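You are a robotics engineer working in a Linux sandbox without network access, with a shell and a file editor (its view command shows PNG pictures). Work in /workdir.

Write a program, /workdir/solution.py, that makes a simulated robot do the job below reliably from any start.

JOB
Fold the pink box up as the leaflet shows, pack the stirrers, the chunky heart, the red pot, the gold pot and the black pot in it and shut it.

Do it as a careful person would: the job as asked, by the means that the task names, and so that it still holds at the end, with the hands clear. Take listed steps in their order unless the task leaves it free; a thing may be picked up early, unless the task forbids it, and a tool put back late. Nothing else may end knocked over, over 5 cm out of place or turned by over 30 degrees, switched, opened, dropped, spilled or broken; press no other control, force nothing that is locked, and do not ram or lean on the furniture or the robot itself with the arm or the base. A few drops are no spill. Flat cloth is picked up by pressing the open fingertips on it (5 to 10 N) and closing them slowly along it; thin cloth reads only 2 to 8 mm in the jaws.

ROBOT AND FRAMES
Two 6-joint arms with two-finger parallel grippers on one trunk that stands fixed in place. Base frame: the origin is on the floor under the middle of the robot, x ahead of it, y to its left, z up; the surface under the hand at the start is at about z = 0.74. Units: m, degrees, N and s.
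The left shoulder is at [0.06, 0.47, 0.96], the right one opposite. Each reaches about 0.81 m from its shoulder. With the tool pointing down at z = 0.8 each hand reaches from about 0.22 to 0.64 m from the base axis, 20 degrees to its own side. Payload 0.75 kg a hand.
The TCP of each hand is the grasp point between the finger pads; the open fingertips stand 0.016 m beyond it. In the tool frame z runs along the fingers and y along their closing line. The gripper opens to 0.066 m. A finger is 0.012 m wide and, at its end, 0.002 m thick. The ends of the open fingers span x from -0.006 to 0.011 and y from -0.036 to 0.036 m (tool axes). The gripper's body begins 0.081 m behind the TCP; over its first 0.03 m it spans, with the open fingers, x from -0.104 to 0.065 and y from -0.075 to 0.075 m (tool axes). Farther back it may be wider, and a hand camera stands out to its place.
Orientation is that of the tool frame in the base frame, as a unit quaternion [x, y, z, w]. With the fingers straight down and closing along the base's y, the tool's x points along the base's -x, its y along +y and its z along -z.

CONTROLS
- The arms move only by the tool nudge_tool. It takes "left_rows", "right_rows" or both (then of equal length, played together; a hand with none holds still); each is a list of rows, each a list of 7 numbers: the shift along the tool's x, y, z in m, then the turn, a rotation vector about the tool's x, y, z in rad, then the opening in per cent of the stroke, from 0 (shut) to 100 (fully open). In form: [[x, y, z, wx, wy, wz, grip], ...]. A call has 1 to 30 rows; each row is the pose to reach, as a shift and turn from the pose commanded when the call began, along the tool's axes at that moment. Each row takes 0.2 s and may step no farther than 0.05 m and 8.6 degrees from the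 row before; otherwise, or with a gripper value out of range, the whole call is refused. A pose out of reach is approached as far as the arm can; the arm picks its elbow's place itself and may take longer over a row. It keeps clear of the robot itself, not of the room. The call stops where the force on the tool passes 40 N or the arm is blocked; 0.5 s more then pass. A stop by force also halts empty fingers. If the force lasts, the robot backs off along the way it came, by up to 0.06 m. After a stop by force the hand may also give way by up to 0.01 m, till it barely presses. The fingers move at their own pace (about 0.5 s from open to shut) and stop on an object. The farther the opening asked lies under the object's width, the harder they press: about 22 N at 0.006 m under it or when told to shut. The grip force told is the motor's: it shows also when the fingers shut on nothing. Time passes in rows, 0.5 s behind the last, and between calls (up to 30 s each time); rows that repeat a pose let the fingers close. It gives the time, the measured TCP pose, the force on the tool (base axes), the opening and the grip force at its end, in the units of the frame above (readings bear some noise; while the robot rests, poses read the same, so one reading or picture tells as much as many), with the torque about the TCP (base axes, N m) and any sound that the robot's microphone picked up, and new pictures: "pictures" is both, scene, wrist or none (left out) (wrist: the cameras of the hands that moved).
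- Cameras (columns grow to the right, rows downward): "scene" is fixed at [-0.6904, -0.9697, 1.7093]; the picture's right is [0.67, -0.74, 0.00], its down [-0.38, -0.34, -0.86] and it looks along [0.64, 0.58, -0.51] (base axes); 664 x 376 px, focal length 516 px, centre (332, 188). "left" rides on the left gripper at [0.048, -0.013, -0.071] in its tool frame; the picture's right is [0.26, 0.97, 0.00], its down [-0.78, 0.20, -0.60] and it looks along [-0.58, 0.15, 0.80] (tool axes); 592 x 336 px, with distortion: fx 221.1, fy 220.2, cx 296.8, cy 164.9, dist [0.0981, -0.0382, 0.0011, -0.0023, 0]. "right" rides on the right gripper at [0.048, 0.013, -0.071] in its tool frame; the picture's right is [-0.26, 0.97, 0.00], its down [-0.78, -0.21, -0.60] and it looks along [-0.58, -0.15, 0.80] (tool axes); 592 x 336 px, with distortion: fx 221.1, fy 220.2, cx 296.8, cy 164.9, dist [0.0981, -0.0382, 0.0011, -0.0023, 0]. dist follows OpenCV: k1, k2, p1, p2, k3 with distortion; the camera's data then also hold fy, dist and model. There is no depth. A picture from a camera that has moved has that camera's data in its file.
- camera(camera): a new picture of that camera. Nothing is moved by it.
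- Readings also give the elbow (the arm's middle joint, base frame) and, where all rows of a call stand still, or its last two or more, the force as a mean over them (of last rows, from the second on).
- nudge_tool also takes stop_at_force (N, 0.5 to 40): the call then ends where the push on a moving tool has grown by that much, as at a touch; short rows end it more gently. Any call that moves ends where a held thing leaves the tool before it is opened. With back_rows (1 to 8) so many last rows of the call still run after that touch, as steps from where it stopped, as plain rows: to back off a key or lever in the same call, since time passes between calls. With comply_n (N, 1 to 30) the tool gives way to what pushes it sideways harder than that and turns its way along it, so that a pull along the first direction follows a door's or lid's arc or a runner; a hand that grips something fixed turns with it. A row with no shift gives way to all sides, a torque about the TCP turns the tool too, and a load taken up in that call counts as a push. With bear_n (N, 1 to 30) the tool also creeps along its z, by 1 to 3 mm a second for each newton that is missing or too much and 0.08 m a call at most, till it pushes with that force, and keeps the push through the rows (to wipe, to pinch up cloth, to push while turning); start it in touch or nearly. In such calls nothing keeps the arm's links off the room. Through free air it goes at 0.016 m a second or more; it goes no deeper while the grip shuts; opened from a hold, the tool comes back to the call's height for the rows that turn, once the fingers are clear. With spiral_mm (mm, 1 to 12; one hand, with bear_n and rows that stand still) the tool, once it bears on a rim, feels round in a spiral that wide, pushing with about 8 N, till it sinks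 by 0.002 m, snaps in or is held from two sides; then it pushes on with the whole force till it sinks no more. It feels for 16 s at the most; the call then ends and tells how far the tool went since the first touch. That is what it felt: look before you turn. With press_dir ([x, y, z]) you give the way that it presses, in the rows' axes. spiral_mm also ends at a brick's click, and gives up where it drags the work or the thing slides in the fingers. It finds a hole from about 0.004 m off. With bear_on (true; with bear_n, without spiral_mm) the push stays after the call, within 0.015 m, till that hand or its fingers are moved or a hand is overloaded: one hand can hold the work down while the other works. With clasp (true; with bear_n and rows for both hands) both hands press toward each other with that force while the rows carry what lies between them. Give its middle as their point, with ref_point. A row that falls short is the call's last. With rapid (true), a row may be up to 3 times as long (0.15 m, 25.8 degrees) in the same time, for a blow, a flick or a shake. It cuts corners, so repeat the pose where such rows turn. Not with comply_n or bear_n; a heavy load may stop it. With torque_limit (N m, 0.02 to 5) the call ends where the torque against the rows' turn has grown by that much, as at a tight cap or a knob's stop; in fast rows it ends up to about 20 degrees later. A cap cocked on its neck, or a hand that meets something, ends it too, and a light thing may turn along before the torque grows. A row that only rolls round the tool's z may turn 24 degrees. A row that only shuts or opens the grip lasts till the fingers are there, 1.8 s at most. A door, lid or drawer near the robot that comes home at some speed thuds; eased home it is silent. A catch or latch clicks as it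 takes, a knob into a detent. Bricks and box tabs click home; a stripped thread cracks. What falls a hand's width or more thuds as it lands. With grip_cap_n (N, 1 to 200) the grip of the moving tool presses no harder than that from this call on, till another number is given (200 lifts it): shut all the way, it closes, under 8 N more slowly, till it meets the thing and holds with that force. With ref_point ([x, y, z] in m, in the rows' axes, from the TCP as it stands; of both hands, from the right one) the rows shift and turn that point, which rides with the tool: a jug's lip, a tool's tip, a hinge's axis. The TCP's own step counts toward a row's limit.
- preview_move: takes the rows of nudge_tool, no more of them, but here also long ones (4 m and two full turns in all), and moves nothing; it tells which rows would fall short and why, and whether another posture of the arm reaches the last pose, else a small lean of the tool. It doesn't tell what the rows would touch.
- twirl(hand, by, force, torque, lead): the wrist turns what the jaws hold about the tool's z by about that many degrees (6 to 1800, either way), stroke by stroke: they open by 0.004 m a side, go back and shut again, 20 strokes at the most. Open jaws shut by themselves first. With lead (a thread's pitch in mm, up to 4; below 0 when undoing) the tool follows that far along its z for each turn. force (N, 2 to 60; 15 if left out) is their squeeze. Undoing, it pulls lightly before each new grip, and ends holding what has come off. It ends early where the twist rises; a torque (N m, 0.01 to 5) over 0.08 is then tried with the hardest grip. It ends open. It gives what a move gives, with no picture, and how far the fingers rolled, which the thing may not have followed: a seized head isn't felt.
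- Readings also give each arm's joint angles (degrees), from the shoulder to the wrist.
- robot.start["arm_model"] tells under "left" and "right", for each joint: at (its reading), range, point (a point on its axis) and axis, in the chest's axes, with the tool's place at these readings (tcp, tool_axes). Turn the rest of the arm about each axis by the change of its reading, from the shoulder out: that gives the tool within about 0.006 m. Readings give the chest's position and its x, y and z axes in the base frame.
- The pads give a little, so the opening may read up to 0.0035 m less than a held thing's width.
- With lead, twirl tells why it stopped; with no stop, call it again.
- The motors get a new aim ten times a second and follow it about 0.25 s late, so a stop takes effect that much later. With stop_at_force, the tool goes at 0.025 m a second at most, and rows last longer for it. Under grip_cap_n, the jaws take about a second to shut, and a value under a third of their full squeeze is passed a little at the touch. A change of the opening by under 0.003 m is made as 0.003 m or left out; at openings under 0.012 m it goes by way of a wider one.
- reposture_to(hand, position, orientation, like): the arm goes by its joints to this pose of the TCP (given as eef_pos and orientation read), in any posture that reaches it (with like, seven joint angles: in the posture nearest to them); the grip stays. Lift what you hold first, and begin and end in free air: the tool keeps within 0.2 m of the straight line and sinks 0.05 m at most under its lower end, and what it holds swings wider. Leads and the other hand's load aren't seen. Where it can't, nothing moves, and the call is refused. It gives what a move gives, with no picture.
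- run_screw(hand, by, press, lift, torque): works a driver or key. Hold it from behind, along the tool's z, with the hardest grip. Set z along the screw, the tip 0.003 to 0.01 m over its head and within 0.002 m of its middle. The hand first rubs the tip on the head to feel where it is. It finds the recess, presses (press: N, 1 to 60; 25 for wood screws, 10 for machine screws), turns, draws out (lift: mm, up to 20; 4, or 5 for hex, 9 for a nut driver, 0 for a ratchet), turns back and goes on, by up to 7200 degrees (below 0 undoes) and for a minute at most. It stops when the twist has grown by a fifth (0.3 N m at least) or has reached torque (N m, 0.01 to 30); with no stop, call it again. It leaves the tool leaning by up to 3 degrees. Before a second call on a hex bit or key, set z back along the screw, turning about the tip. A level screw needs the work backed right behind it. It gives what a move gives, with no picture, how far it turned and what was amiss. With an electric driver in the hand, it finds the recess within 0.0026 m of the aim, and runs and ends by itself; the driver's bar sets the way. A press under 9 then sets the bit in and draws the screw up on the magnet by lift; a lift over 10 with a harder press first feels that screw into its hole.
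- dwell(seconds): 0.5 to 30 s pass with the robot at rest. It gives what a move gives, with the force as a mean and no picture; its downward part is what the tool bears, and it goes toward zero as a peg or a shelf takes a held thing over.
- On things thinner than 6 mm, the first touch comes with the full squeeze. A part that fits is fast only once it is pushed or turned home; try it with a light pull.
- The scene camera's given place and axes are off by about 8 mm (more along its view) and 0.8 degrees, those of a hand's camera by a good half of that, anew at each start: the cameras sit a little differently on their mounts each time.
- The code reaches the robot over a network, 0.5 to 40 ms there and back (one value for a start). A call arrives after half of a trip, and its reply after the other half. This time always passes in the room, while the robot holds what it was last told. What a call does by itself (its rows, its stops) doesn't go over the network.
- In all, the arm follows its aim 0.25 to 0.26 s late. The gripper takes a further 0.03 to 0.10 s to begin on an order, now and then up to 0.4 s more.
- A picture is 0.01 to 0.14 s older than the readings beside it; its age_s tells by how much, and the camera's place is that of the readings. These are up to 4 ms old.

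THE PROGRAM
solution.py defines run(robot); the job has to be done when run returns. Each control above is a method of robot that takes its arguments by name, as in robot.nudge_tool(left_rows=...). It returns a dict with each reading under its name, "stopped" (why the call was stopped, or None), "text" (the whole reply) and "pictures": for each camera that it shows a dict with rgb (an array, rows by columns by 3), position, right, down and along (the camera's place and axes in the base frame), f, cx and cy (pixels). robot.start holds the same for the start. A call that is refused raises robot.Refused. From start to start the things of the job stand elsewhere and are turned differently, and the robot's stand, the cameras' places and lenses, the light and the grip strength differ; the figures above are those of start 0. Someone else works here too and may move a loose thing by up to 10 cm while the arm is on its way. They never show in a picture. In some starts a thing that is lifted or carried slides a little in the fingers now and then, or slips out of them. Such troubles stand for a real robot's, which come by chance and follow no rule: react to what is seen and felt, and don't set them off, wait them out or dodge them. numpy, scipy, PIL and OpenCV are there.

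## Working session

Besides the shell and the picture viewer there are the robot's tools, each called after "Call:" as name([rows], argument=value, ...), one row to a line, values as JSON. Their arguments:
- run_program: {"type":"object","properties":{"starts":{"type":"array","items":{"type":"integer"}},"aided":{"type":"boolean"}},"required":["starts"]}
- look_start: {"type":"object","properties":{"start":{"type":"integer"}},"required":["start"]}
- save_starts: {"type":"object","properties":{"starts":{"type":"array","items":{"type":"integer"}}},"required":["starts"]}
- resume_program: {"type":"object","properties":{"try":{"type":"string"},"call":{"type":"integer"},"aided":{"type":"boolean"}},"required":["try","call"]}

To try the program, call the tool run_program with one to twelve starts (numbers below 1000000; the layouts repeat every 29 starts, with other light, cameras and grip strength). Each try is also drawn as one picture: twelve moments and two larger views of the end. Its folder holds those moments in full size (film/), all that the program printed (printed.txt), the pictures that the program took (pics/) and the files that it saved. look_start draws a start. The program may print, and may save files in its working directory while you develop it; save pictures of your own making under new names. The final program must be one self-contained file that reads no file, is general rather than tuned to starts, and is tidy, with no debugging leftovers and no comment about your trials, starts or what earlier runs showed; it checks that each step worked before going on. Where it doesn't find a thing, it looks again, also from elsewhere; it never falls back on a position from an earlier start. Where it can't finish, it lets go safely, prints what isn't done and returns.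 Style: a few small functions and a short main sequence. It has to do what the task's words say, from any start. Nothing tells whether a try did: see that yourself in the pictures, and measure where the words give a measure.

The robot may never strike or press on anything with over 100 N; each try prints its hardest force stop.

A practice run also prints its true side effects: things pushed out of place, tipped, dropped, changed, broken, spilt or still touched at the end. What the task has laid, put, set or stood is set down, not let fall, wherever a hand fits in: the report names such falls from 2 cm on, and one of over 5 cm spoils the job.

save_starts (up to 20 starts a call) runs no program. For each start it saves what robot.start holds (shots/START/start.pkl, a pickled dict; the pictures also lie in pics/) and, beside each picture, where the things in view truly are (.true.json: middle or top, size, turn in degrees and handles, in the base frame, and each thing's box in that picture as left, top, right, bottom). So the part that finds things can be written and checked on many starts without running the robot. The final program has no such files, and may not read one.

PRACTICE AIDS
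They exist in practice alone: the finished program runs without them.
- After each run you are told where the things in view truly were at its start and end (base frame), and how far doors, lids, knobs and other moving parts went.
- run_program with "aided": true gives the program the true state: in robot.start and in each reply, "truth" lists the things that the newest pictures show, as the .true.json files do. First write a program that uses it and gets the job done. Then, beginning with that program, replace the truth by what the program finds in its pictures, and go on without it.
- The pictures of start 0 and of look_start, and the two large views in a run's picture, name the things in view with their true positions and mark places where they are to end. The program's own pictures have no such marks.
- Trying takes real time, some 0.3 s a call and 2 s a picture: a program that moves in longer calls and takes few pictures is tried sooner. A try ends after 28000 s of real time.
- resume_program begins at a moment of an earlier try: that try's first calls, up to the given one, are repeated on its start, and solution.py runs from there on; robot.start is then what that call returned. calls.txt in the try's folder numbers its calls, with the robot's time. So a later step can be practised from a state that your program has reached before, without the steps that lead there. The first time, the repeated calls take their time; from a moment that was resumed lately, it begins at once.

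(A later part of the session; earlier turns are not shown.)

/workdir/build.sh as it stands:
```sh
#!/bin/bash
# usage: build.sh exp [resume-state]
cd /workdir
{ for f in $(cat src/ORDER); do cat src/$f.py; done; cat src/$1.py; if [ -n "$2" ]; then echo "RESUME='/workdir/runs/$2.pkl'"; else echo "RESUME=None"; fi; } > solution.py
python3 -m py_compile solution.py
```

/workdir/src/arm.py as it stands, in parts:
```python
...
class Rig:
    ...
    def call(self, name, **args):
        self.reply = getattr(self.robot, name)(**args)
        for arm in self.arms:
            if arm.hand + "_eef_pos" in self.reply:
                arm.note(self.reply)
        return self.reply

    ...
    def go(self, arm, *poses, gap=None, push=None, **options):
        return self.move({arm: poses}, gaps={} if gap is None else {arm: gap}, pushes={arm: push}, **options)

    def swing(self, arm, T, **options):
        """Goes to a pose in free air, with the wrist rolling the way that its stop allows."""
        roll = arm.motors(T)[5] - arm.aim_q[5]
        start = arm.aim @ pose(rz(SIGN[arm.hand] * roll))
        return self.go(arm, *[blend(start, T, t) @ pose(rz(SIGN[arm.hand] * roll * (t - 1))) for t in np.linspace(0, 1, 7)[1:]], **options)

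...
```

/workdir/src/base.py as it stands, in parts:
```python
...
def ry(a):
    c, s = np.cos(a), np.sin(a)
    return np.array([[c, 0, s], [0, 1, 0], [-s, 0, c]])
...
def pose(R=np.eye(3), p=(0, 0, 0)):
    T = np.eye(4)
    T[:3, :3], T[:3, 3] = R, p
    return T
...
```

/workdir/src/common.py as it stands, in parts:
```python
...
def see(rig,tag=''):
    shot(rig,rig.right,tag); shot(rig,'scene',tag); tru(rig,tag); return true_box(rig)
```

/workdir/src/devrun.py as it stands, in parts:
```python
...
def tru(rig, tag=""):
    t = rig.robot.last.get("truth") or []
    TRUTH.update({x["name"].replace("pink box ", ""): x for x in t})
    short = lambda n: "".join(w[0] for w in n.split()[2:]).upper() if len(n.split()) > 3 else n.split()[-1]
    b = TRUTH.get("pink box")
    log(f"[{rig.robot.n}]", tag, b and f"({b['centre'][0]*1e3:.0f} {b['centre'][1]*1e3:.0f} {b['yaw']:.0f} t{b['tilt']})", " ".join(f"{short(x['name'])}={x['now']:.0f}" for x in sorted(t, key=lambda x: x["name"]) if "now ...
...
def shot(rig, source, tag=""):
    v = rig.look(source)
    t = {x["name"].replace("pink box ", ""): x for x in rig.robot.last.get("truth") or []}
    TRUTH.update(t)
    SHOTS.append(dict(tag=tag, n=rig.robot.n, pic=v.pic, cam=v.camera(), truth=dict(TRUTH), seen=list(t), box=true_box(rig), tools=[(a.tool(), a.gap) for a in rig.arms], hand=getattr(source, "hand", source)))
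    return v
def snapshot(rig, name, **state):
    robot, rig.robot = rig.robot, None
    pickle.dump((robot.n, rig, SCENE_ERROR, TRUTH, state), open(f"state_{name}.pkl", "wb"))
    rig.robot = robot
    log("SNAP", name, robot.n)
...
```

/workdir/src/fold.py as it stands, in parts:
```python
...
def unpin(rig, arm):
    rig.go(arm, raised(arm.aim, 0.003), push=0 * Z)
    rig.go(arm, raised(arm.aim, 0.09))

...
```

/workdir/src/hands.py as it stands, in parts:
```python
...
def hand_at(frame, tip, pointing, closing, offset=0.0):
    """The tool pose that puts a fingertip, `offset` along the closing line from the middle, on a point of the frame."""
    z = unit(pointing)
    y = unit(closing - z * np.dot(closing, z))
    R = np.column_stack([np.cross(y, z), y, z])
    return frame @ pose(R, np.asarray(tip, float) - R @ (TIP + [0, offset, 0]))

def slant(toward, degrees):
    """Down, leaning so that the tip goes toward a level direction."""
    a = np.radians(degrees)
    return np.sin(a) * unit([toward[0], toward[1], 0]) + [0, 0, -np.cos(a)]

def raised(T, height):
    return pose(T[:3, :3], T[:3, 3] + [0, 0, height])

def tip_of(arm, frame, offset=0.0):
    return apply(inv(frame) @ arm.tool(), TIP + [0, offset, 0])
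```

```bash
cd /workdir; cat src/calib.py; cat src/e15.py src/e16.py; cat clear.py; cat runs/040_start20/log.txt; ls runs/040_start20 runs/040_start20/*/ | head -60
```

```text
# ---------------------------------------------------------------- the flat blank and the calibration on it
CARD = 0.0026
HALF_OUTLINE = np.array([
    (0, -193.8), (34, -193.8), (38, -196.7), (66, -196.7), (70, -193.8), (91.6, -193.8), (93.6, -144.4), (100, -143.2),
    (135.7, -143.2), (145.8, -123.2), (145.8, -86), (147.7, -83), (147.7, 83), (145.8, 86), (145.8, 122.4), (135.7, 142.3),
    (100, 142.3), (97, 144.5), (111.2, 153), (124.4, 170.3), (135.2, 191.5), (135.2, 278), (92.4, 294.8), (87.7, 300.7),
    (75.6, 344.1), (0, 344.1)]) / 1000
OUTLINE = np.vstack([HALF_OUTLINE[:-1], HALF_OUTLINE[:0:-1] * [-1, 1]])
FINGER_LINES = np.array([[(-0.8, 32.9, 16), (8.9, 32.9, 15.9)], [(-14.6, 36.5, -24), (-0.8, 32.9, 16)], [(8.9, 35.1, 16), (17.2, 51.5, -24)]]) / 1000

def along_lines(lines, spacing):
    """Points spread over line segments, with the segments' directions."""
    pts, dirs = [], []
    for a, b in lines:
        n = int(np.linalg.norm(b - a) / spacing)
        pts += [a + (b - a) * (i + 1) / (n + 1) for i in range(n)]
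        dirs += [unit(b - a)] * n
    return np.array(pts), np.array(dirs)

RIM = np.c_[OUTLINE, np.full(len(OUTLINE), CARD)]
RIM_EDGES = along_lines([(a, b) for a, b in zip(RIM, np.roll(RIM, -1, 0)) if np.linalg.norm(b - a) > 0.015], 0.005)
FINGER_EDGES = along_lines([*FINGER_LINES, *(FINGER_LINES[:, ::-1] * [1, -1, 1])], 0.002)

def cross_lines(view, T, edges, reach):
    """Pixel lines across projected edges, running from their left to their right side."""
    pts, dirs = edges
    uv = view.pixels(T, pts)
    t = view.pixels(T, pts + dirs * 1e-3) - uv
    t /= np.linalg.norm(t, axis=1, keepdims=True) + 1e-9
    normal = np.c_[-t[:, 1], t[:, 0]]
    steps = np.arange(-reach - 6, reach + 6.01, 0.5)
    xy = (uv[:, None] + steps[:, None] * normal[:, None]).astype(np.float32)
    local = apply(inv(T), pts)
    h, w = view.value.shape
    inside = (local[:, 2] > 0.03) & (np.hypot(local[:, 0], local[:, 1]) < 1.5 * local[:, 2]) & np.all((uv > 5) & (uv < [w - 6, h - 6]), 1)
    return xy, normal, steps, inside

def sample(image, xy):
    return cv2.remap(image, xy[..., 0], xy[..., 1], cv2.INTER_LINEAR, borderMode=cv2.BORDER_REPLICATE)

def peaks(strength, allowed, xy):
    """The strongest allowed peak on each line, to a fraction of a pixel, and its strength."""
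    top = allowed & (strength >= np.roll(strength, 1, 1)) & (strength > np.roll(strength, -1, 1))
    score = np.where(top, strength, 0)
    i, k = score.argmax(1).clip(1, strength.shape[1] - 2), np.arange(len(xy))
    a, b, c = strength[k, i - 1], strength[k, i], strength[k, i + 1]
    shift = np.clip(0.5 * (a - c) / np.minimum(a - 2 * b + c, -1e-6), -1, 1)
    return xy[k, i] + shift[:, None] * (xy[k, i + 1] - xy[k, i]), score[k, i]

def match_rim(view, T, reach):
    """Finds the blank's outline, pink inside and lit but not pink outside; T is the camera in the box's frame."""
    xy, normal, steps, inside = cross_lines(view, T, RIM_EDGES, reach)
    red, value = sample(view.red, xy), sample(view.value, xy)
    within, beyond = np.roll(value, 6, 1), np.roll(value, -10, 1)
    allowed = (beyond > 0.35 * within) & (np.roll(red, 6, 1) > 0.12 * within) & (np.roll(red, -10, 1) < 0.06 * beyond) & (np.abs(steps) <= reach)
    found, strength = peaks(-ndimage.gaussian_filter1d(red, 2, axis=1, order=1), allowed, xy)
    ok = inside & (strength > 1.2)
    return RIM_EDGES[0][ok], found[ok], normal[ok]

def match_fingers(view, T, reach):
    """Finds the dark open fingers; T is the camera in the tool's frame."""
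    xy, normal, steps, inside = cross_lines(view, T, FINGER_EDGES, reach)
    value = sample(view.value, xy)[:, ::-1]
    found, strength = peaks(ndimage.gaussian_filter1d(value, 2, axis=1, order=1), (np.roll(value, 7, 1) < 75) & (np.abs(steps) <= reach), xy[:, ::-1])
    ok = inside & (strength > 4)
    return FINGER_EDGES[0][ok], found[ok], normal[ok]

def misfit(view, T, match):
    pts, found, normal = match
    return ((view.pixels(T, pts) - found) * normal).sum(1)

def solve(residuals, spread, scale, start=None):
    """Robust least squares with a normal prior of the given spread around zero."""
    x = np.zeros(len(spread)) if start is None else np.array(start, float)
    for _ in range(5):
        r = residuals(x)
        J = np.column_stack([(residuals(x + 1e-3 * s * e) - r) * 1e3 for s, e in zip(spread, np.eye(len(x)))])
        z = x / spread
        for _ in range(6):
            w = 1 / (scale**2 + (r + J @ (z - x / spread))**2) / 4
            z = np.linalg.solve(J.T @ (w[:, None] * J) + np.eye(len(x)), J.T @ (w * (J @ (x / spread) - r)))
        done, x = np.abs(z - x / spread).max() < 0.02, z * spread
        if done:
            break
    return x

def flat(x, y, yaw):
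    return pose(rz(yaw), [x, y, TABLE])

def planar(T):
    return np.array([T[0, 3], T[1, 3], np.arctan2(T[1, 0], T[0, 0]) % (2 * np.pi)])

def search_blank(view, near=None):
    """The best place of the blank's shape among the pink and blue of a picture, and its score."""
    cell = 0.004
    xs, ys = np.arange(-0.1, 0.9, cell), np.arange(-0.7, 0.5, cell)
    rgb, ok = top_view(view.pic, view.camera(), xs, ys, TABLE + CARD)
    r, g, b = np.moveaxis(rgb.astype(np.float32) + 1, 2, 0)
    lit = ok & (np.maximum(r, b) > 50)
    pink = lit & (r > 1.15 * g) & (b > 0.72 * g)
    evidence = pink.astype(np.float32) - (lit & (r < 1.03 * g) & (b > 0.9 * r))
    best, half = (-np.inf, None), 100
    for yaw in np.radians(np.arange(110, 251, 3)):
        shape = np.zeros((2 * half + 1,) * 2, np.uint8)
        cv2.fillPoly(shape, [np.round(OUTLINE @ rz(yaw)[:2, :2].T / cell + half).astype(np.int32)], 1)
        kernel = 2 * shape.astype(np.float32) - cv2.dilate(shape, np.ones((17, 17), np.uint8))
        score = cv2.filter2D(evidence, -1, kernel, borderType=cv2.BORDER_CONSTANT)
        if near is not None:
            score -= 3e4 * ((xs[None] - near[0, 3])**2 + (ys[:, None] - near[1, 3])**2) + 1e3 * apart(flat(0, 0, yaw), near)[1]**2
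        i, j = np.unravel_index(score.argmax(), score.shape)
        best = max(best, (score[i, j], flat(xs[j], ys[i], yaw)), key=lambda found: found[0])
    return best[1], best[0] * cell**2 / cv2.contourArea(OUTLINE.astype(np.float32))

def fit_rim(view, box, reaches=(24, 14, 8, 5, 3)):
    """Matches the outline with the camera left free; None unless the fit is close."""
    T = inv(box) @ view.camera()
    for reach in reaches:
        match = match_rim(view, T, reach)
        if len(match[0]) < 30:
            return None
        T = T @ twist(solve(lambda x: misfit(view, T @ twist(x), match), np.array([0.04] * 3 + [0.006] * 3) * reach / 12, reach / 8))
    close = np.abs(misfit(view, T, match)) < 0.8
    return tuple(part[close] for part in match) if close.mean() > 0.8 and close.sum() > 40 else None

ARM_SPREAD = np.r_[np.radians([1, 1, 1, 3, 3, 3, 1, 0.7, 0.5, 0.4, 0.4, 0.4]), [0.004] * 3]

def fit_mount(view):
    """Finds the fingers in a hand's picture, which tells how its camera sits."""
    arm, x = view.arm, np.zeros(6)
    for reach in (26, 16, 8, 4, 3):
        match = match_fingers(view, arm.mount @ twist(x), reach)
        x = solve(lambda x: misfit(view, arm.mount @ twist(x), match), ARM_SPREAD[9:], reach / 10, x)
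    close = np.abs(misfit(view, arm.mount @ twist(x), match)) < 0.5
    return (tuple(part[close] for part in match), x) if close.sum() > 55 else None

def adjust(rig, boxes, rims, fingers):
    """Fits both arms' errors and the places of the blank to all matched pictures at once."""
    def residuals(x):
        errors = {rig.left: x[:15], rig.right: x[15:30]}
        places = [inv(B @ pose(rz(d[2]), [d[0], d[1], 0])) for B, d in zip(boxes, x[30:].reshape(-1, 3))]
        return np.concatenate([misfit(v, places[k] @ v.camera(errors[v.arm]), m) for v, k, m in rims]
                              + [2 * misfit(v, v.arm.mount @ twist(errors[v.arm][9:]), m) for v, m in fingers])
    spread = np.r_[ARM_SPREAD, ARM_SPREAD, [0.1, 0.1, 0.3] * len(boxes)]
    x = np.r_[rig.left.error, rig.right.error, np.zeros(3 * len(boxes))]
    for scale in (5, 0.7):
        x = solve(residuals, spread, scale, x)
    rig.left.error, rig.right.error = x[:15], x[15:30]
    for arm in rig.arms:
        arm.aim = fk(arm.hand, true_joints(arm.hand, arm.aim_q, arm.error))
    boxes[:] = [B @ pose(rz(d[2]), [d[0], d[1], 0]) for B, d in zip(boxes, x[30:].reshape(-1, 3))]
    return [np.median(np.abs(misfit(v, inv(boxes[k]) @ v.camera(), m))) for v, k, m in rims]

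def viewpoint(arm, target, yaw, pitch, distance, roll=0.0):
    """The pose from which the hand's camera sees a point above its fingers; drawn back till the arm reaches it."""
    R = down(yaw, pitch, roll)
    T = pose(R, target - R @ (unit([-0.36, 0, 0.93]) * distance + arm.mount[:3, 3]))
    for _ in range(30):
        if ik(arm.hand, T) is not None and ik(arm.hand, T)[2] > 0.55:
            break
        T[:2, 3] += 0.01 * unit(shoulder(arm.hand)[:2] - T[:2, 3])
    return T

LOOKS = {
    "right": [((0, 0.0), 0, -8, 0.32, 0), ((0, 0.2), -25, -12, 0.25, 0), ((0.02, 0.14), 90, 10, 0.25, 0), ((0.02, -0.02), 120, 15, 0.22, 15), ((0, -0.08), 70, 0, 0.2, -15), ((0.06, 0.1), 40, 25, 0.2, 0)],
    "left": [((0, -0.1), -75, 0, 0.3, 0), ((0, -0.1), -20, 0, 0.25, -15), ((0, -0.13), -80, 0, 0.18, 0), ((0, 0.0), -80, 30, 0.27, 0), ((0.02, -0.12), -135, 5, 0.24, 15)]}
PARK = {"left": pose(down(-45), [0.3, 0.27, 0.98]), "right": pose(down(45), [0.3, -0.3, 1.0])}

def calibrate(rig):
    start = rig.robot.start["pictures"]
    scene = View(start["scene"], None)
    found = [search_blank(scene), search_blank(View(start["right"], rig.right))]
    boxes = [max(found, key=lambda f: f[1])[0]]
    rims, fingers = [], []
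    for arm in (rig.right, rig.left):
        for i, (spot, yaw, pitch, distance, roll) in enumerate(LOOKS[arm.hand]):
            T = viewpoint(arm, apply(boxes[0], [*spot, 0]), yaw, pitch, distance, roll)
            if not arm.reaches(T):
                continue
            rig.jump(arm, T) if i == 0 else rig.go(arm, T, T, T)
            view = rig.look(arm)
            mount = fit_mount(view)
            if mount and not any(v.arm is arm for v, _ in fingers):
                fingers.append((view, mount[0]))
                arm.error[9:] = mount[1]
            match = fit_rim(view, boxes[0], (10, 6, 4, 3)) if sum(v.arm is arm for v, _, _ in rims) > 1 else None
            match = match or fit_rim(view, search_blank(view, boxes[0])[0])
            if match:
                rims.append((view, 0, match))
                e = adjust(rig, boxes, rims, fingers)
            log("look", arm.hand, i, bool(mount), match and len(match[0]), np.round(e, 2), planar(boxes[0]).round(4))
        rig.go(arm, PARK[arm.hand])
    return boxes[0]
FLAPS={'left side':(-0.0965,0.04,X,1,0.0512),'right side':(0.0965,0.0,-X,-1,0.0512),'left lid wing':(-0.0924,0.24,X,1,0.0428),'right lid wing':(0.0924,0.22,-X,-1,0.0428),'lid flap':(0.0,0.3005,-Y,1,0.0435),'inner wall':(0,-0.1444,Y,-1,0.0494)}
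def flap(rig,box,name,top):
    x,y,inw,side,width=FLAPS[name]; R=rig.right
    for i in range(5):
        S=Straddle(rig,hinge_frame(box,x,y,inw),side,width)
        rig.go(R,S.at(0.008,0,STROKE,0.09),gap=STROKE)
        shot(rig,R,name); box=true_box(rig); rest=ang(name); tru(rig,f'== {name} {planar(box)}')
        if rest>0.55*top: return box
        S=Straddle(rig,hinge_frame(box,x,y,inw),side,width)
        S.pinch(rest,top) if rest>32 else S.stroke(rest,44)
    raise Trouble(name)
def experiment(rig, box=None):
    L,R=rig.arms
    box=flap(rig,box,'left side',134)
    carry(rig,box,flat(0.39,-0.2,np.pi),-1)
    shot(rig,R); shot(rig,'scene'); box=true_box(rig); tru(rig,f'carried {planar(box)}')
    snapshot(rig,'far',box=box)
    box=flap(rig,box,'right side',134)
    snapshot(rig,'near',box=box)
FLAPS={'left side':(-0.0965,0.04,X,1,0.0512),'right side':(0.0965,0.0,-X,-1,0.0512),'left lid wing':(-0.0924,0.24,X,1,0.0428),'right lid wing':(0.0924,0.22,-X,-1,0.0428),'lid flap':(0.0,0.3005,-Y,1,0.0435),'inner wall':(0,-0.1444,Y,-1,0.0494)}
def flap(rig,box,name,goal,lean=51):
    x,y,inw,side,width=FLAPS[name]; R=rig.right
    for i in range(6):
        S=Straddle(rig,hinge_frame(box,x,y,inw),side,width)
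        rig.go(R,S.at(0.008,0,STROKE,0.09),gap=STROKE)
        shot(rig,R,name); box=true_box(rig); rest=ang(name); tru(rig,f'== {name}')
        if rest>goal: return box
        S=Straddle(rig,hinge_frame(box,x,y,inw),side,width)
        S.pinch(rest,lean) if rest>32 else S.stroke(rest,44)
    raise Trouble(name)
def see(rig,tag=''):
    shot(rig,rig.right,tag); shot(rig,'scene',tag); tru(rig,tag); return true_box(rig)
def experiment(rig, box=None):
    L,R=rig.arms
    box=flap(rig,box,'right side',70)
    carry(rig,box,flat(0.37,-0.2,np.pi),1); box=see(rig,'carried')
    snapshot(rig,'sides',box=box)
    for sx,sy in ((-1,1),(-1,-1),(1,-1),(1,1)):
        n='left' if sx<0 else 'right'
        if sy*sx<0:
            if sx>0: unpin(rig,L)
            pin(rig,L,box,(-sx*0.06,-0.17),unit([-0.3,1,0]),30,18); tru(rig,f'pinned {L.force}')
        fold_ear(rig,box,sx,sy,ang(n+' side'),0,148)
        box=see(rig,'ear')
    unpin(rig,L)
    snapshot(rig,'ears',box=box)
exec(''.join(open(f'src/{f}.py').read() for f in 'base cam arm calib hands fold'.split()))
def balls(hand,T,gap=0.0):
    b=[(0.004,s*(gap/2+0.002+0.2*d),0.016-d,0.005+0.22*d) for s in(-1,1) for d in np.arange(0,0.09,0.015)]
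    b+=[(0,y,-0.1,0.022) for y in np.linspace(-0.055,0.055,6)]+[(x,y,-0.1,0.024) for x in(-0.04,-0.08) for y in (-0.012,0.012)]+[(0.05,0,-0.085,0.025)]
    b+=[(0,0,z,0.035) for z in(-0.13,-0.16,-0.2)]
    b=np.array(b); P=np.c_[apply(T,b[:,:3]),b[:,3]]
    q=ik(hand,T)
    if q is None: return None
    e=shoulder(hand)+rz(SIGN[hand]*q[0])@ry(q[1]+UPPER_LEAN)[:,2]*UPPER; w=T[:3,3]-HAND*T[:3,2]
    return np.r_[P,[[*(w+(e-w)*t),0.035] for t in np.linspace(0,1,10)]]
def clear(TL,TR,gl=0.0,gr=0.0):
    a,b=balls('left',TL,gl),balls('right',TR,gr)
    if a is None or b is None: return np.nan
    return (np.linalg.norm(a[:,None,:3]-b[None,:,:3],axis=2)-a[:,None,3]-b[None,:,3]).min()
def Q(hand,T):
    q=ik(hand,T); return None if q is None else np.degrees(q).round()
[260] -14 94 [-16.  94.] 0.06 0.1 [-7.1 10.3  0.4] (372 -87 179 t0) FW=79 IW=2 LBE=87 LFE=86 LS=74 RBE=87 WT=13
[261] 5 94 [ 2. 95.] 0.0597 0.1 [-8.7 12.8  1.1] (372 -87 179 t0) FW=89 IW=2 LBE=87 LFE=90 LS=74 RBE=87 WT=13
[262] 22 88 [18. 89.] 0.0594 0.0 [-8.3 14.7  2.7] (372 -87 179 t0) FW=91 IW=10 LBE=87 LFE=96 LS=74 RBE=87 WT=25
[263] 37 76 [31. 78.] 0.0594 0.2 [-8.3 16.2  2.6] (372 -87 179 t0) FW=91 IW=12 LBE=87 LFE=103 LS=76 RBE=87 WT=46
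[264] 46 58 [43. 63.] 0.0594 0.0 [-7.6 16.7  6.8] (372 -88 179 t0) FW=90 IW=14 LBE=87 LFE=110 LS=82 RBE=87 WT=66
[265] 46 42 [48. 53.] 0.0597 0.0 [-5.9 11.6  8.6] (372 -88 178 t0) FW=90 IW=26 LBE=87 LFE=112 LS=86 RBE=87 WT=67
[266] 43 32 [47. 49.] 0.0537 7.4 [-5.6 10.8 13.8] (372 -88 178 t0) FW=90 IW=32 LBE=87 LFE=112 LS=88 RBE=87 WT=67
[267] 36 26 [37. 37.] 0.042 1.4 [-7.3 13.5  7.4] (372 -88 178 t0) FW=90 IW=52 LBE=87 LFE=94 LS=87 RBE=87 WT=68
STOP 268 stopped in row 6 (left hand): the held thing left the tool; the commanded pose is now the measured one
[268] 24 24 [24. 30.] 0.0285 2.3 [ 5.  -6.7  0.7] (373 -89 178 t0) FW=88 IW=78 LBE=87 LFE=90 LS=87 RBE=87 WT=66
[269] 12 24 [12. 35.] 0.0165 6.3 [-9.7 20.3 -0.7] (375 -89 178 t1) FW=89 IW=96 LBE=87 LFE=90 LS=87 RBE=87 WT=65
[270] pinched 0.0084 17.9 (374 -90 178 t0) FW=90 IW=113 LBE=87 LFE=90 LS=88 RBE=87 WT=67
[271] push 10 0.0337 [  9.  -10.6   0.2] (373 -88 179 t0) FW=90 IW=113 LBE=87 LFE=90 LS=88 RBE=87 WT=67
[272] push 20 0.0326 [-2.8  7.5  3.6] (371 -86 179 t0) FW=90 IW=113 LBE=87 LFE=90 LS=88 RBE=87 WT=67
[273] push 26 0.0322 [-5.  10.1 12.1] (371 -86 179 t0) FW=90 IW=113 LBE=87 LFE=90 LS=88 RBE=87 WT=67
[274] push 30 0.0321 [-4.2  7.8 17.8] (371 -86 179 t0) FW=90 IW=113 LBE=87 LFE=90 LS=88 RBE=87 WT=67
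[277] open (372 -87 179 t0) FW=85 IW=83 LBE=87 LFE=89 LS=87 RBE=87 WT=47
[284] rolled (375 -87 178 t0) FW=54 IW=67 LBE=87 LFE=85 LS=75 RBE=87 RS=80 WT=38
SNAP rolled 284
real 27 cpu 1
runs/040_start20:
calls.txt
film
film.png
hist.pkl
log.txt
pics
printed.txt
shots.pkl
solution.py
state_rolled.pkl
track.pkl

runs/040_start20/film/:
00_480s.png
01_480s.png
02_491s.png
03_491s.png
04_518s.png
05_518s.png
06_536s.png
07_536s.png
08_541s.png
09_541s.png
10_541s.png
11_541s.png

runs/040_start20/pics/:
304_scene.json
304_scene.png
324_scene.json
324_scene.png
330_left.json
330_left.png
331_right.json
331_right.png
332_scene.json
332_scene.png
```

```bash
cd /workdir; ls start0/pics pics | head -30; cat last.sh; cat mont.py
```

```text
pics:

start0/pics:
000_left.json
000_left.png
000_right.json
000_right.png
000_scene.json
000_scene.png
cd /workdir; D=$(ls -d runs/*_start* | tail -1); echo $D; cut -c1-170 $D/log.txt | grep -v "^ *[~^]*$"
import sys,glob
from PIL import Image, ImageDraw
def mont(files,out,cols=3,rot=0,scale=1.0,crop=None):
    ims=[]
    for f in files:
        im=Image.open(f).convert('RGB')
        if crop: im=im.crop(crop)
        if rot: im=im.rotate(rot,expand=True)
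        if scale!=1: im=im.resize((int(im.width*scale),int(im.height*scale)),Image.LANCZOS)
        ImageDraw.Draw(im).text((3,3),f.split('/')[1][:14]+' '+f.split('/')[-1],fill=(255,255,0))
        ims.append(im)
    w=max(i.width for i in ims);h=max(i.height for i in ims)
    cols=min(cols,len(ims))
    M=Image.new('RGB',(w*cols,h*((len(ims)+cols-1)//cols)))
    for i,im in enumerate(ims): M.paste(im,(w*(i%cols),h*(i//cols)))
    M.save(out)
if __name__=='__main__':
    import argparse
    a=argparse.ArgumentParser();a.add_argument('files',nargs='+');a.add_argument('-o',default='tmp/m.png');a.add_argument('-c',type=int,default=3);a.add_argument('-r',type=int,default=0);a.add_argument('-s',type=float,default=1);a.add_argument('--crop',type=int,nargs=4)
    a=a.parse_args();mont(a.files,a.o,a.c,a.r,a.s,a.crop)
```

View /workdir/runs/040_start20/film.png

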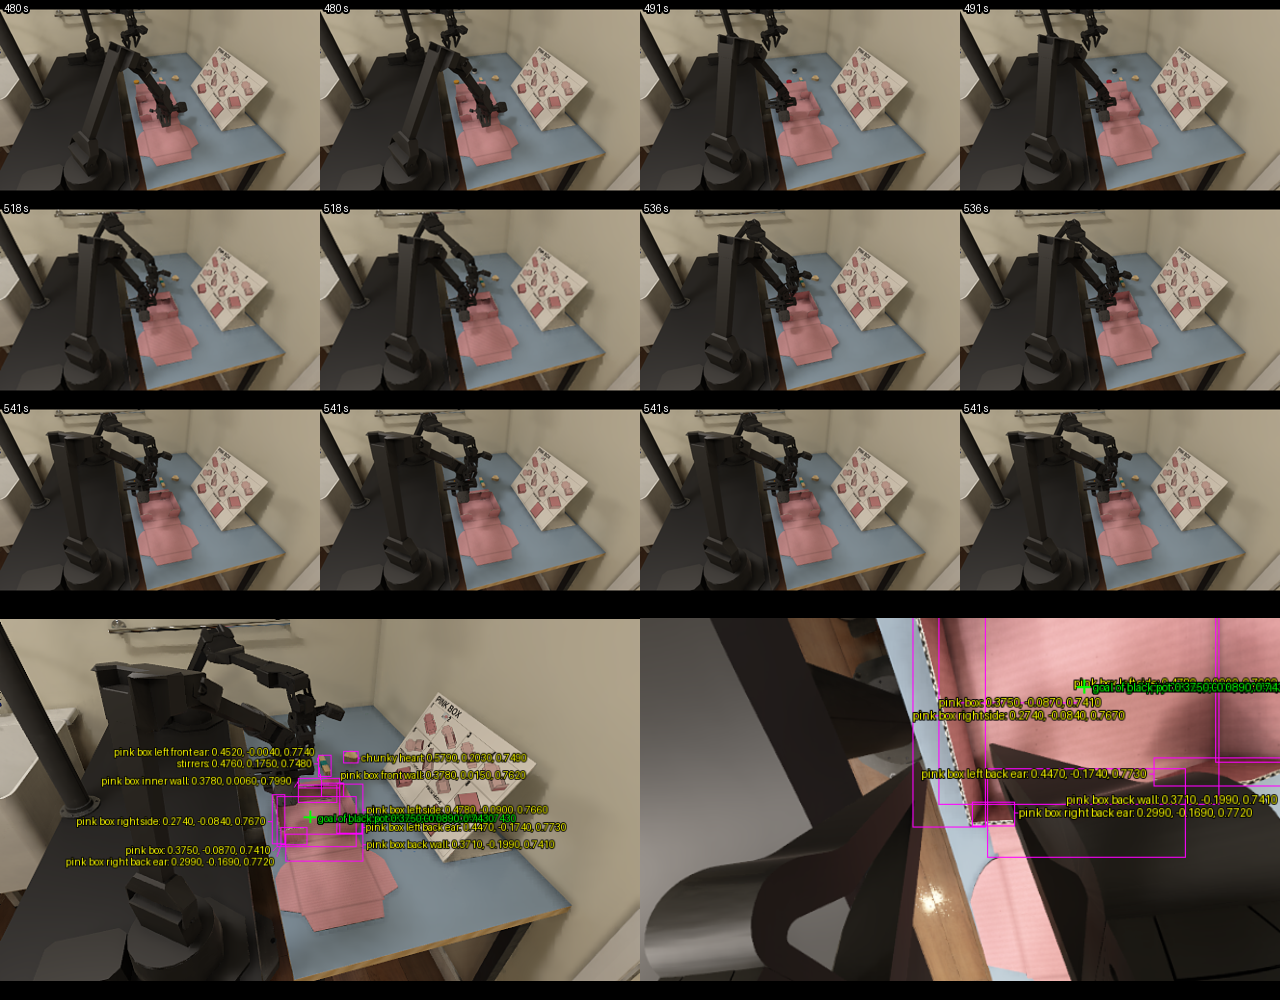

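View /workdir/start0/pics/000_scene.png

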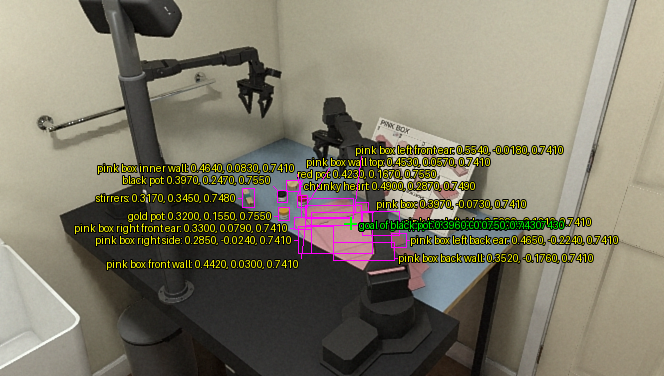

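```bash
cd /workdir; cat runs/039_start20/log.txt | head -8; python3 - <<'E'
import pickle,numpy as np
S=pickle.load(open('runs/039_start20/shots.pkl','rb'))
for s in S: print(s['n'],s['hand'],{k:round(v['now']) for k,v in s['truth'].items() if 'now' in v and k in s['seen']})
import json
t=json.load(open('shots/20/000_scene.true.json')) if False else None
import glob
print(glob.glob('shots/20/*')+glob.glob('shots/20/*/*'))
E
```

```text
[256] holds 0.0018 [-4.2 -5.3 15.6] (372 -87 179 t0) FW=52 LBE=87 RBE=87 RFE=89 RS=92 WT=11
SNAP held 257
[260] -14 94 [-17.  95.] 0.06 0.1 (372 -87 179 t0) FW=79 IW=2 LBE=87 LFE=86 LS=74 RBE=87 WT=12
[261] 5 94 [ 3. 95.] 0.0597 0.0 (372 -87 179 t0) FW=90 IW=2 LBE=87 LFE=91 LS=74 RBE=87 WT=14
[262] 20 88 [17. 89.] 0.0597 0.0 (372 -87 179 t0) FW=91 IW=10 LBE=87 LFE=96 LS=74 RBE=87 WT=24
[263] 33 76 [29. 78.] 0.0594 0.0 (372 -87 179 t0) FW=91 IW=12 LBE=87 LFE=102 LS=75 RBE=87 WT=44
[264] 40 58 [39. 64.] 0.0558 0.1 (372 -87 179 t0) FW=91 IW=14 LBE=87 LFE=110 LS=81 RBE=87 WT=65
[265] 40 42 [41. 55.] 0.0471 3.2 (372 -88 179 t0) FW=90 IW=25 LBE=87 LFE=112 LS=86 RBE=87 WT=67
257 scene {'left side': 74, 'left back ear': 87, 'back wall': 0, 'front wall': 52, 'wall top': 11, 'lid': 0, 'inner wall': 1, 'right back ear': 87, 'right lid wing': 0}
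272 scene {'left side': 88, 'left back ear': 87, 'back wall': 0, 'left front ear': 90, 'front wall': 90, 'wall top': 67, 'inner wall': 113, 'right back ear': 87, 'right lid wing': 0}
278 left {'left side': 75, 'left back ear': 87, 'back wall': 0, 'left front ear': 85, 'front wall': 54, 'wall top': 38, 'inner wall': 65, 'right back ear': 87, 'right lid wing': 0}
279 right {'left side': 75, 'left back ear': 87, 'back wall': 0, 'wall top': 38, 'lid': 0, 'inner wall': 65, 'right side': 80, 'right back ear': 87, 'right lid wing': 0}
280 scene {'left side': 75, 'left back ear': 87, 'back wall': 0, 'left front ear': 85, 'front wall': 54, 'wall top': 38, 'inner wall': 65, 'right side': 80, 'right back ear': 87}
['shots/20/start.pkl', 'shots/20/pics', 'shots/20/pics/000_scene.png', 'shots/20/pics/000_left.json', 'shots/20/pics/000_left.png', 'shots/20/pics/000_scene.json', 'shots/20/pics/000_scene.true.json', 'shots/20/pics/000_right.true.json', 'shots/20/pics/000_right.png', 'shots/20/pics/000_left.true.json', 'shots/20/pics/000_right.json']
```

```bash
cd /workdir; cat > src/e20.py <<'E'
def experiment(rig, box=None):
    L,R=rig.arms
    def at(angle, height):
        return hand_at(box @ pose(ry(np.radians(90 - angle)), [0.0965, 0, 0]), [0, 0.025, height], slant(-Y, 20), -X)
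    rig.go(R, at(86, 0.022), at(86, 0.022), speed=0.01); shot(rig,R); tru(rig,'holds')
    arm = rig.left
    def at(u, z, lean, gap):
        return hand_at(box, [0.02, u / 1000 - 0.0865, z / 1000], slant(Y, lean), -Y, -gap / 2000)
    rig.swing(arm, at(-75, 140, 15, 60), gap=0.06)
    rig.go(arm, at(-75, 78, 15, 60), at(-45, 84, 15, 60))
    for u, z, lean, gap in ((-14, 94, 15, 60), (5, 94, 15, 60), (22, 88, 15, 60), (37, 76, 15, 60), (46, 58, 15, 60), (46, 42, 15, 58), (43, 32, 15, 52), (36, 26, 12, 42), (24, 24, 8, 28), (12, 24, 0, 15)):
        rig.go(arm, at(u, z, lean, gap), gap=[gap / 1000], speed=0.0015); tru(rig, f"{u} {z} {(tip_of(arm, box, -arm.gap / 2)[1:] * 1e3 + [86.5, 0]).round()} {arm.gap} {arm.squeeze}")
    rig.go(arm, at(8, 24, 0, 9), gap=0, grip_cap_n=20); tru(rig, f"pinched {arm.gap} {arm.squeeze}")
    shot(rig,R); tru(rig)
    rig.go(arm, arm.aim, gap=0.035); tru(rig, "open")
    rig.go(arm, raised(arm.aim, 0.1))
    rig.go(R,R.aim,gap=0.03,push=0*Z); unpin(rig,R); shot(rig,L); box=see(rig,'rolled')
    snapshot(rig,'rolled',box=box)
E
./build.sh e20 039_start20/state_held
```

```text
(no output)
```

Call:
resume_program(try="039_start20", call=257, aided=true)

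```text
start 20: the program ran to its end; ended at 532 s after 24 calls; force stops 0; side effects: none; picture: runs/041_start20/film.png
truly, at the start (base frame, m): pink box middle [0.382, -0.135, 0.741], turned 173.0 degrees; stirrers middle [0.476, 0.175, 0.748], turned -93.0 degrees; pink box inside top [0.382, -0.137, 0.743], turned 173.0 degrees; chunky heart middle [0.579, 0.203, 0.749], turned -89.0 degrees; red pot middle [0.386, 0.18, 0.755], turned -136.0 degrees; gold pot middle [0.303, 0.199, 0.755], turned -81.0 degrees; black pot middle [0.461, 0.333, 0.755], turned 150.0 degrees; pink box right front ear middle [0.276, -0.008, 0.741], turned to -0.0 degrees (shut 90.0, open 0.0); pink box right side middle [0.261, -0.12, 0.741], turned to 0.0 degrees (shut 90.0, open 0.0); pink box front wall middle [0.397, -0.024, 0.741], turned to -0.0 degrees (shut 90.0, open 0.0); pink box wall top middle [0.4, 0.005, 0.741], turned to -0.0 degrees (shut 90.0, open 0.0); pink box inner wall middle [0.404, 0.033, 0.741], turned to -0.0 degrees (shut 90.0, open 0.0); pink box right back ear middle [0.247, -0.23, 0.741], turned to 0.0 degrees (shut 90.0, open 0.0); pink box back wall middle [0.368, -0.246, 0.741], turned to -0.0 degrees (shut 90.0, open 0.0); pink box left front ear middle [0.518, -0.039, 0.741], turned to -0.0 degrees (shut 90.0, open 0.0); pink box left side middle [0.504, -0.15, 0.741], turned to 0.0 degrees (shut 90.0, open 0.0)
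truly, at the end (base frame, m): pink box middle [0.371, -0.089, 0.741], turned 178.0 degrees; stirrers middle [0.476, 0.175, 0.748], turned -93.0 degrees; pink box inside top [0.371, -0.091, 0.743], turned 178.0 degrees; chunky heart middle [0.579, 0.203, 0.749], turned -89.0 degrees; red pot middle [0.386, 0.18, 0.755], turned -136.0 degrees; gold pot middle [0.303, 0.199, 0.755], turned -81.0 degrees; black pot middle [0.461, 0.333, 0.755], turned 150.0 degrees; pink box inner wall middle [0.374, 0.005, 0.802], turned to 59.0 degrees (shut 90.0, open 0.0); pink box wall top middle [0.374, 0.027, 0.786], turned to 38.4 degrees (shut 90.0, open 0.0); pink box right side middle [0.27, -0.087, 0.767], turned to 79.7 degrees (shut 90.0, open 0.0); pink box right back ear middle [0.296, -0.172, 0.772], turned to 86.9 degrees (shut 90.0, open 0.0); pink box front wall middle [0.374, 0.012, 0.762], turned to 53.8 degrees (shut 90.0, open 0.0); pink box left front ear middle [0.448, -0.006, 0.774], turned to 85.0 degrees (shut 90.0, open 0.0); pink box back wall middle [0.368, -0.202, 0.742], turned to 0.0 degrees (shut 90.0, open 0.0); pink box left side middle [0.474, -0.092, 0.766], turned to 75.2 degrees (shut 90.0, open 0.0); pink box left back ear middle [0.444, -0.176, 0.773], turned to 86.9 degrees (shut 90.0, open 0.0)
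truly, parts that move: pink box right front ear turns from 90 (shut) to 0 (open) degrees: -0 at the start, -0 to -0 on the way, -0 at the end; pink box right side turns from 90 (shut) to 0 (open) degrees: 0 at the start, 0 to 91.9 on the way, 79.7 at the end; pink box front wall turns from 90 (shut) to 0 (open) degrees: -0 at the start, -0 to 91.8 on the way, 53.8 at the end; pink box wall top turns from 90 (shut) to 0 (open) degrees: -0 at the start, -0 to 71.4 on the way, 38.4 at the end; pink box inner wall turns from 90 (shut) to 0 (open) degrees: -0 at the start, -0 to 111.5 on the way, 59 at the end; pink box right back ear turns from 90 (shut) to 0 (open) degrees: 0 at the start, 0 to 86.9 on the way, 86.9 at the end; pink box back wall turns from 90 (shut) to 0 (open) degrees: -0 at the start, -0 to 0.1 on the way, 0 at the end; pink box left front ear turns from 90 (shut) to 0 (open) degrees: -0 at the start, -0 to 114.3 on the way, 85 at the end
```

```bash
cd /workdir; ./last.sh
```

```text
runs/041_start20
[259] holds (372 -87 179 t0) FW=52 LBE=87 LS=74 RBE=87 RS=87 WT=11
[262] -14 94 [-16.  95.] 0.06 0.0 (372 -87 179 t0) FW=79 IW=2 LBE=87 LFE=86 RBE=87 RS=86 WT=12
[263] 5 94 [ 3. 95.] 0.0597 0.1 (372 -87 179 t0) FW=89 IW=2 LBE=87 LFE=91 LS=74 RBE=87 RS=86 WT=13
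[264] 22 88 [18. 89.] 0.0597 0.0 (372 -88 179 t0) FW=91 IW=10 LBE=87 LFE=96 LS=74 RBE=87 RS=86 WT=24
[265] 37 76 [33. 78.] 0.0594 0.0 (372 -88 178 t0) FW=91 IW=12 LBE=87 LFE=104 LS=76 RBE=87 RS=86 WT=46
[266] 46 58 [43. 63.] 0.0594 0.1 (372 -89 178 t0) FW=92 IW=12 LBE=87 LFE=113 LS=82 RBE=87 RS=86 WT=66
[267] 46 42 [47. 56.] 0.0591 0.1 (372 -89 178 t0) FW=92 IW=17 LBE=87 LFE=114 LS=86 RBE=87 RS=86 WT=71
[268] 43 32 [49. 54.] 0.0528 0.0 (372 -90 178 t0) FW=91 IW=22 LBE=87 LFE=114 LS=86 RBE=87 RS=87 WT=70
[269] 36 26 [45. 50.] 0.0477 17.8 (372 -90 178 t0) FW=91 IW=50 LBE=87 LFE=113 LS=87 RBE=87 RS=87 WT=50
[270] 24 24 [40. 47.] 0.0417 32.8 (372 -90 178 t0) FW=91 IW=86 LBE=87 LFE=108 LS=87 RBE=87 RS=88 WT=22
[271] 12 24 [17. 39.] 0.0183 14.2 (372 -91 178 t0) FW=90 IW=107 LBE=87 LFE=90 LS=85 RBE=87 RS=87 WT=41
[272] pinched 0.0141 16.5 (372 -91 178 t0) FW=90 IW=112 LBE=87 LFE=90 LS=86 RBE=87 RS=87 WT=47
[273]  (372 -91 178 t0) FW=90 IW=112 LBE=87 LFE=90 LS=86 RBE=87 RS=87 WT=47
[274] open (372 -91 178 t0) FW=87 IW=89 LBE=87 LFE=89 LS=86 RBE=87 RS=87 WT=49
[281] rolled (371 -89 178 t0) FW=54 IW=59 LBE=87 LFE=85 LS=75 RBE=87 RS=80 WT=38
SNAP rolled 281
real 23 cpu 1
```

```bash
cd /workdir; ls runs/041_start20/pics; python3 mont.py $(ls runs/041_start20/pics/*right.png runs/041_start20/pics/*left.png) -c 2 -r 180 -s 1.3; cat runs/038_start20/log.txt | cut -c1-150
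```

```text
305_scene.json
305_scene.png
307_right.json
307_right.png
322_right.json
322_right.png
328_left.json
328_left.png
329_right.json
329_right.png
330_scene.json
330_scene.png
[196] shut B[-52.3   0.9] A[9.4 3.2] gap 0.0618 8.2 F 20 (371 -204 178 t0) LBE=87 LFE=85 LS=75 RBE=87 RFE=88 RS=80
12 A [10.3 -0.2  3.2] B [-49.5  -0.1  14.8] E [-49.4   2.4] 0.0609 8.9 [ 9.5 12.5 18.4] 1.0 0.3
20 A [10.  -0.9  3.2] B [-47.1  -1.3  22.8] E [-49.4   2.4] 0.0603 10.0 [ 7.7 11.5 18.4] 1.0 0.3
26 A [10.2 -0.9  3.6] B [-43.9  -1.3  28.9] E [-49.4   2.4] 0.0597 9.4 [ 7.2  9.4 20.3] 1.0 0.3
30 A [ 9.9 -0.6  3.5] B [-42.2  -0.9  32.1] E [-49.4   2.4] 0.0594 7.9 [ 6.1  7.5 21.3] 1.0 0.3
34 A [4.9 1.4 4.1] B [-40.8   1.7  34. ] E [-49.4   2.4] 0.0546 7.0 [ 2.   5.2 17.3] 1.0 0.3
38 A [2.6 1.3 3.9] B [-39.5   1.2  35.2] E [-49.4   2.4] 0.0525 8.6 [ 6.5 10.9 18.3] 1.0 0.3
42 A [2.5 1.5 3.7] B [-37.1   1.4  37.7] E [-49.4   2.4] 0.0522 8.4 [ 1.4  7.8 24.3] 1.0 0.3
46 A [2.7 1.4 3.4] B [-34.8   1.4  39.8] E [-49.4   2.4] 0.0522 10.3 [-1.6  7.2 29.5] 1.0 0.3
[213] shut B[-49.2   1.8] A[11.  3.] gap 0.0603 12.5 F 21 (369 -213 179 t0) IW=6 LBE=87 LFE=85 LS=75 RBE=87 RFE=88 RS=80 WT=9
12 A [10.6 -2.1  3.3] B [-47.1  -3.1  14.9] E [-47.6  15.2] 0.0588 10.7 [ 9.6 13.4 17. ] 9.1 6.0
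20 A [ 7.6 -1.   3.3] B [-44.2  -1.4  21.4] E [-47.6  15.2] 0.0549 8.9 [ 8.8 12.4 17.9] 9.1 6.0
26 A [ 1.5 -1.5  3.7] B [-43.2  -2.3  24.9] E [-47.6  15.2] 0.0495 7.4 [ 7.  11.3 18.8] 9.1 6.0
30 A [ 1.2 -1.2  3.9] B [-41.1  -1.8  27.9] E [-47.6  15.2] 0.0486 10.5 [ 9.2 11.3 17.9] 9.1 6.0
34 A [ 1.4 -1.3  4. ] B [-38.9  -1.9  30.6] E [-47.6  15.2] 0.0483 12.2 [ 3.7  8.6 19.9] 9.1 6.0
38 A [ 1.2 -0.9  3.8] B [-37.2  -1.5  32.6] E [-47.6  15.2] 0.048 11.4 [ 2.2  7.4 22.8] 9.1 6.0
42 A [ 1.2 -0.6  3.9] B [-34.5  -1.4  34.5] E [-47.6  15.2] 0.0471 11.7 [-4.8  1.7 33.9] 9.1 6.0
46 A [ 1.  -0.1  3.9] B [-32.4  -1.   36.3] E [-47.6  15.2] 0.0465 12.2 [-2.2  4.9 33.9] 9.1 6.0
real 27 cpu 1
```

View /workdir/tmp/m.png

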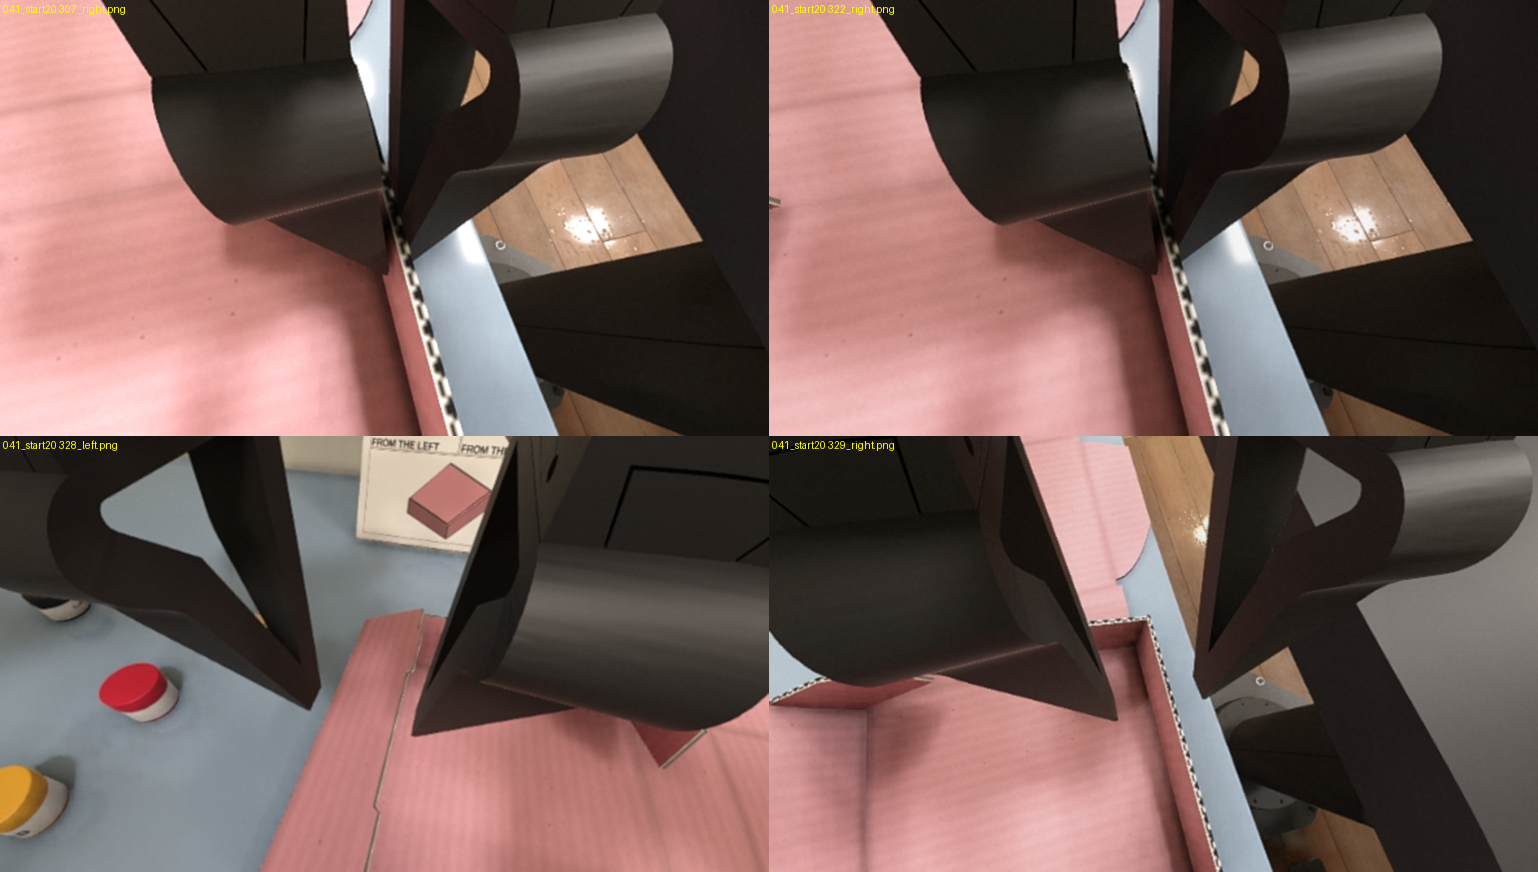

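```bash
cd /workdir; cat > src/e20.py <<'E'
def experiment(rig, box=None):
    L,R=rig.arms
    def at(angle, height):
        return hand_at(box @ pose(ry(np.radians(90 - angle)), [0.0965, 0, 0]), [0, 0.025, height], slant(-Y, 20), -X)
    rig.go(R, at(87, 0.022), at(87, 0.022), speed=0.01)
    arm = rig.left
    def at(u, z, lean, gap):
        return hand_at(box, [0.0, u / 1000 - 0.0865, z / 1000], slant(Y, lean), -Y, -gap / 2000)
    def go(u,z,lean,gap,**o):
        rig.go(arm, at(u, z, lean, gap), gap=[gap / 1000], speed=0.0015,**o); tru(rig, f"{u} {z} {(tip_of(arm, box, -arm.gap / 2)[1:] * 1e3 + [86.5, 0]).round()} {arm.gap} {arm.squeeze} {arm.force}")
    rig.swing(arm, at(-75, 140, 25, 60), gap=0.06)
    rig.go(arm, at(-75, 78, 25, 60), at(-45, 84, 25, 60),at(-14, 94, 25, 60))
    for p in ((5, 94, 25, 60), (22, 88, 25, 56), (33, 76, 25, 46), (30, 65, 25, 41)): go(*p)
    go(22,58,25,31,push=-10*Z); go(14,54,25,22,push=-20*Z); go(13,52,25,22,push=-28*Z)
    rig.call('dwell',seconds=8); tru(rig,'held')
    go(25,51,25,35,push=-12*Z); go(40,48,20,52,push=-8*Z)
    for p in ((44, 38, 15, 54), (42, 30, 15, 50), (36, 26, 12, 42), (24, 24, 8, 28), (12, 24, 0, 15)): go(*p,push=0*Z)
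    rig.go(arm, at(8, 24, 0, 9), gap=0, grip_cap_n=20); tru(rig, f"pinched {arm.gap} {arm.squeeze}")
    rig.go(arm, arm.aim, gap=0.035); tru(rig, "open")
    rig.go(arm, raised(arm.aim, 0.1))
    rig.go(R,R.aim,gap=0.03,push=0*Z); unpin(rig,R); shot(rig,L); box=see(rig,'rolled')
    snapshot(rig,'rolled',box=box)
E
./build.sh e20 039_start20/state_held
```

```text
(no output)
```

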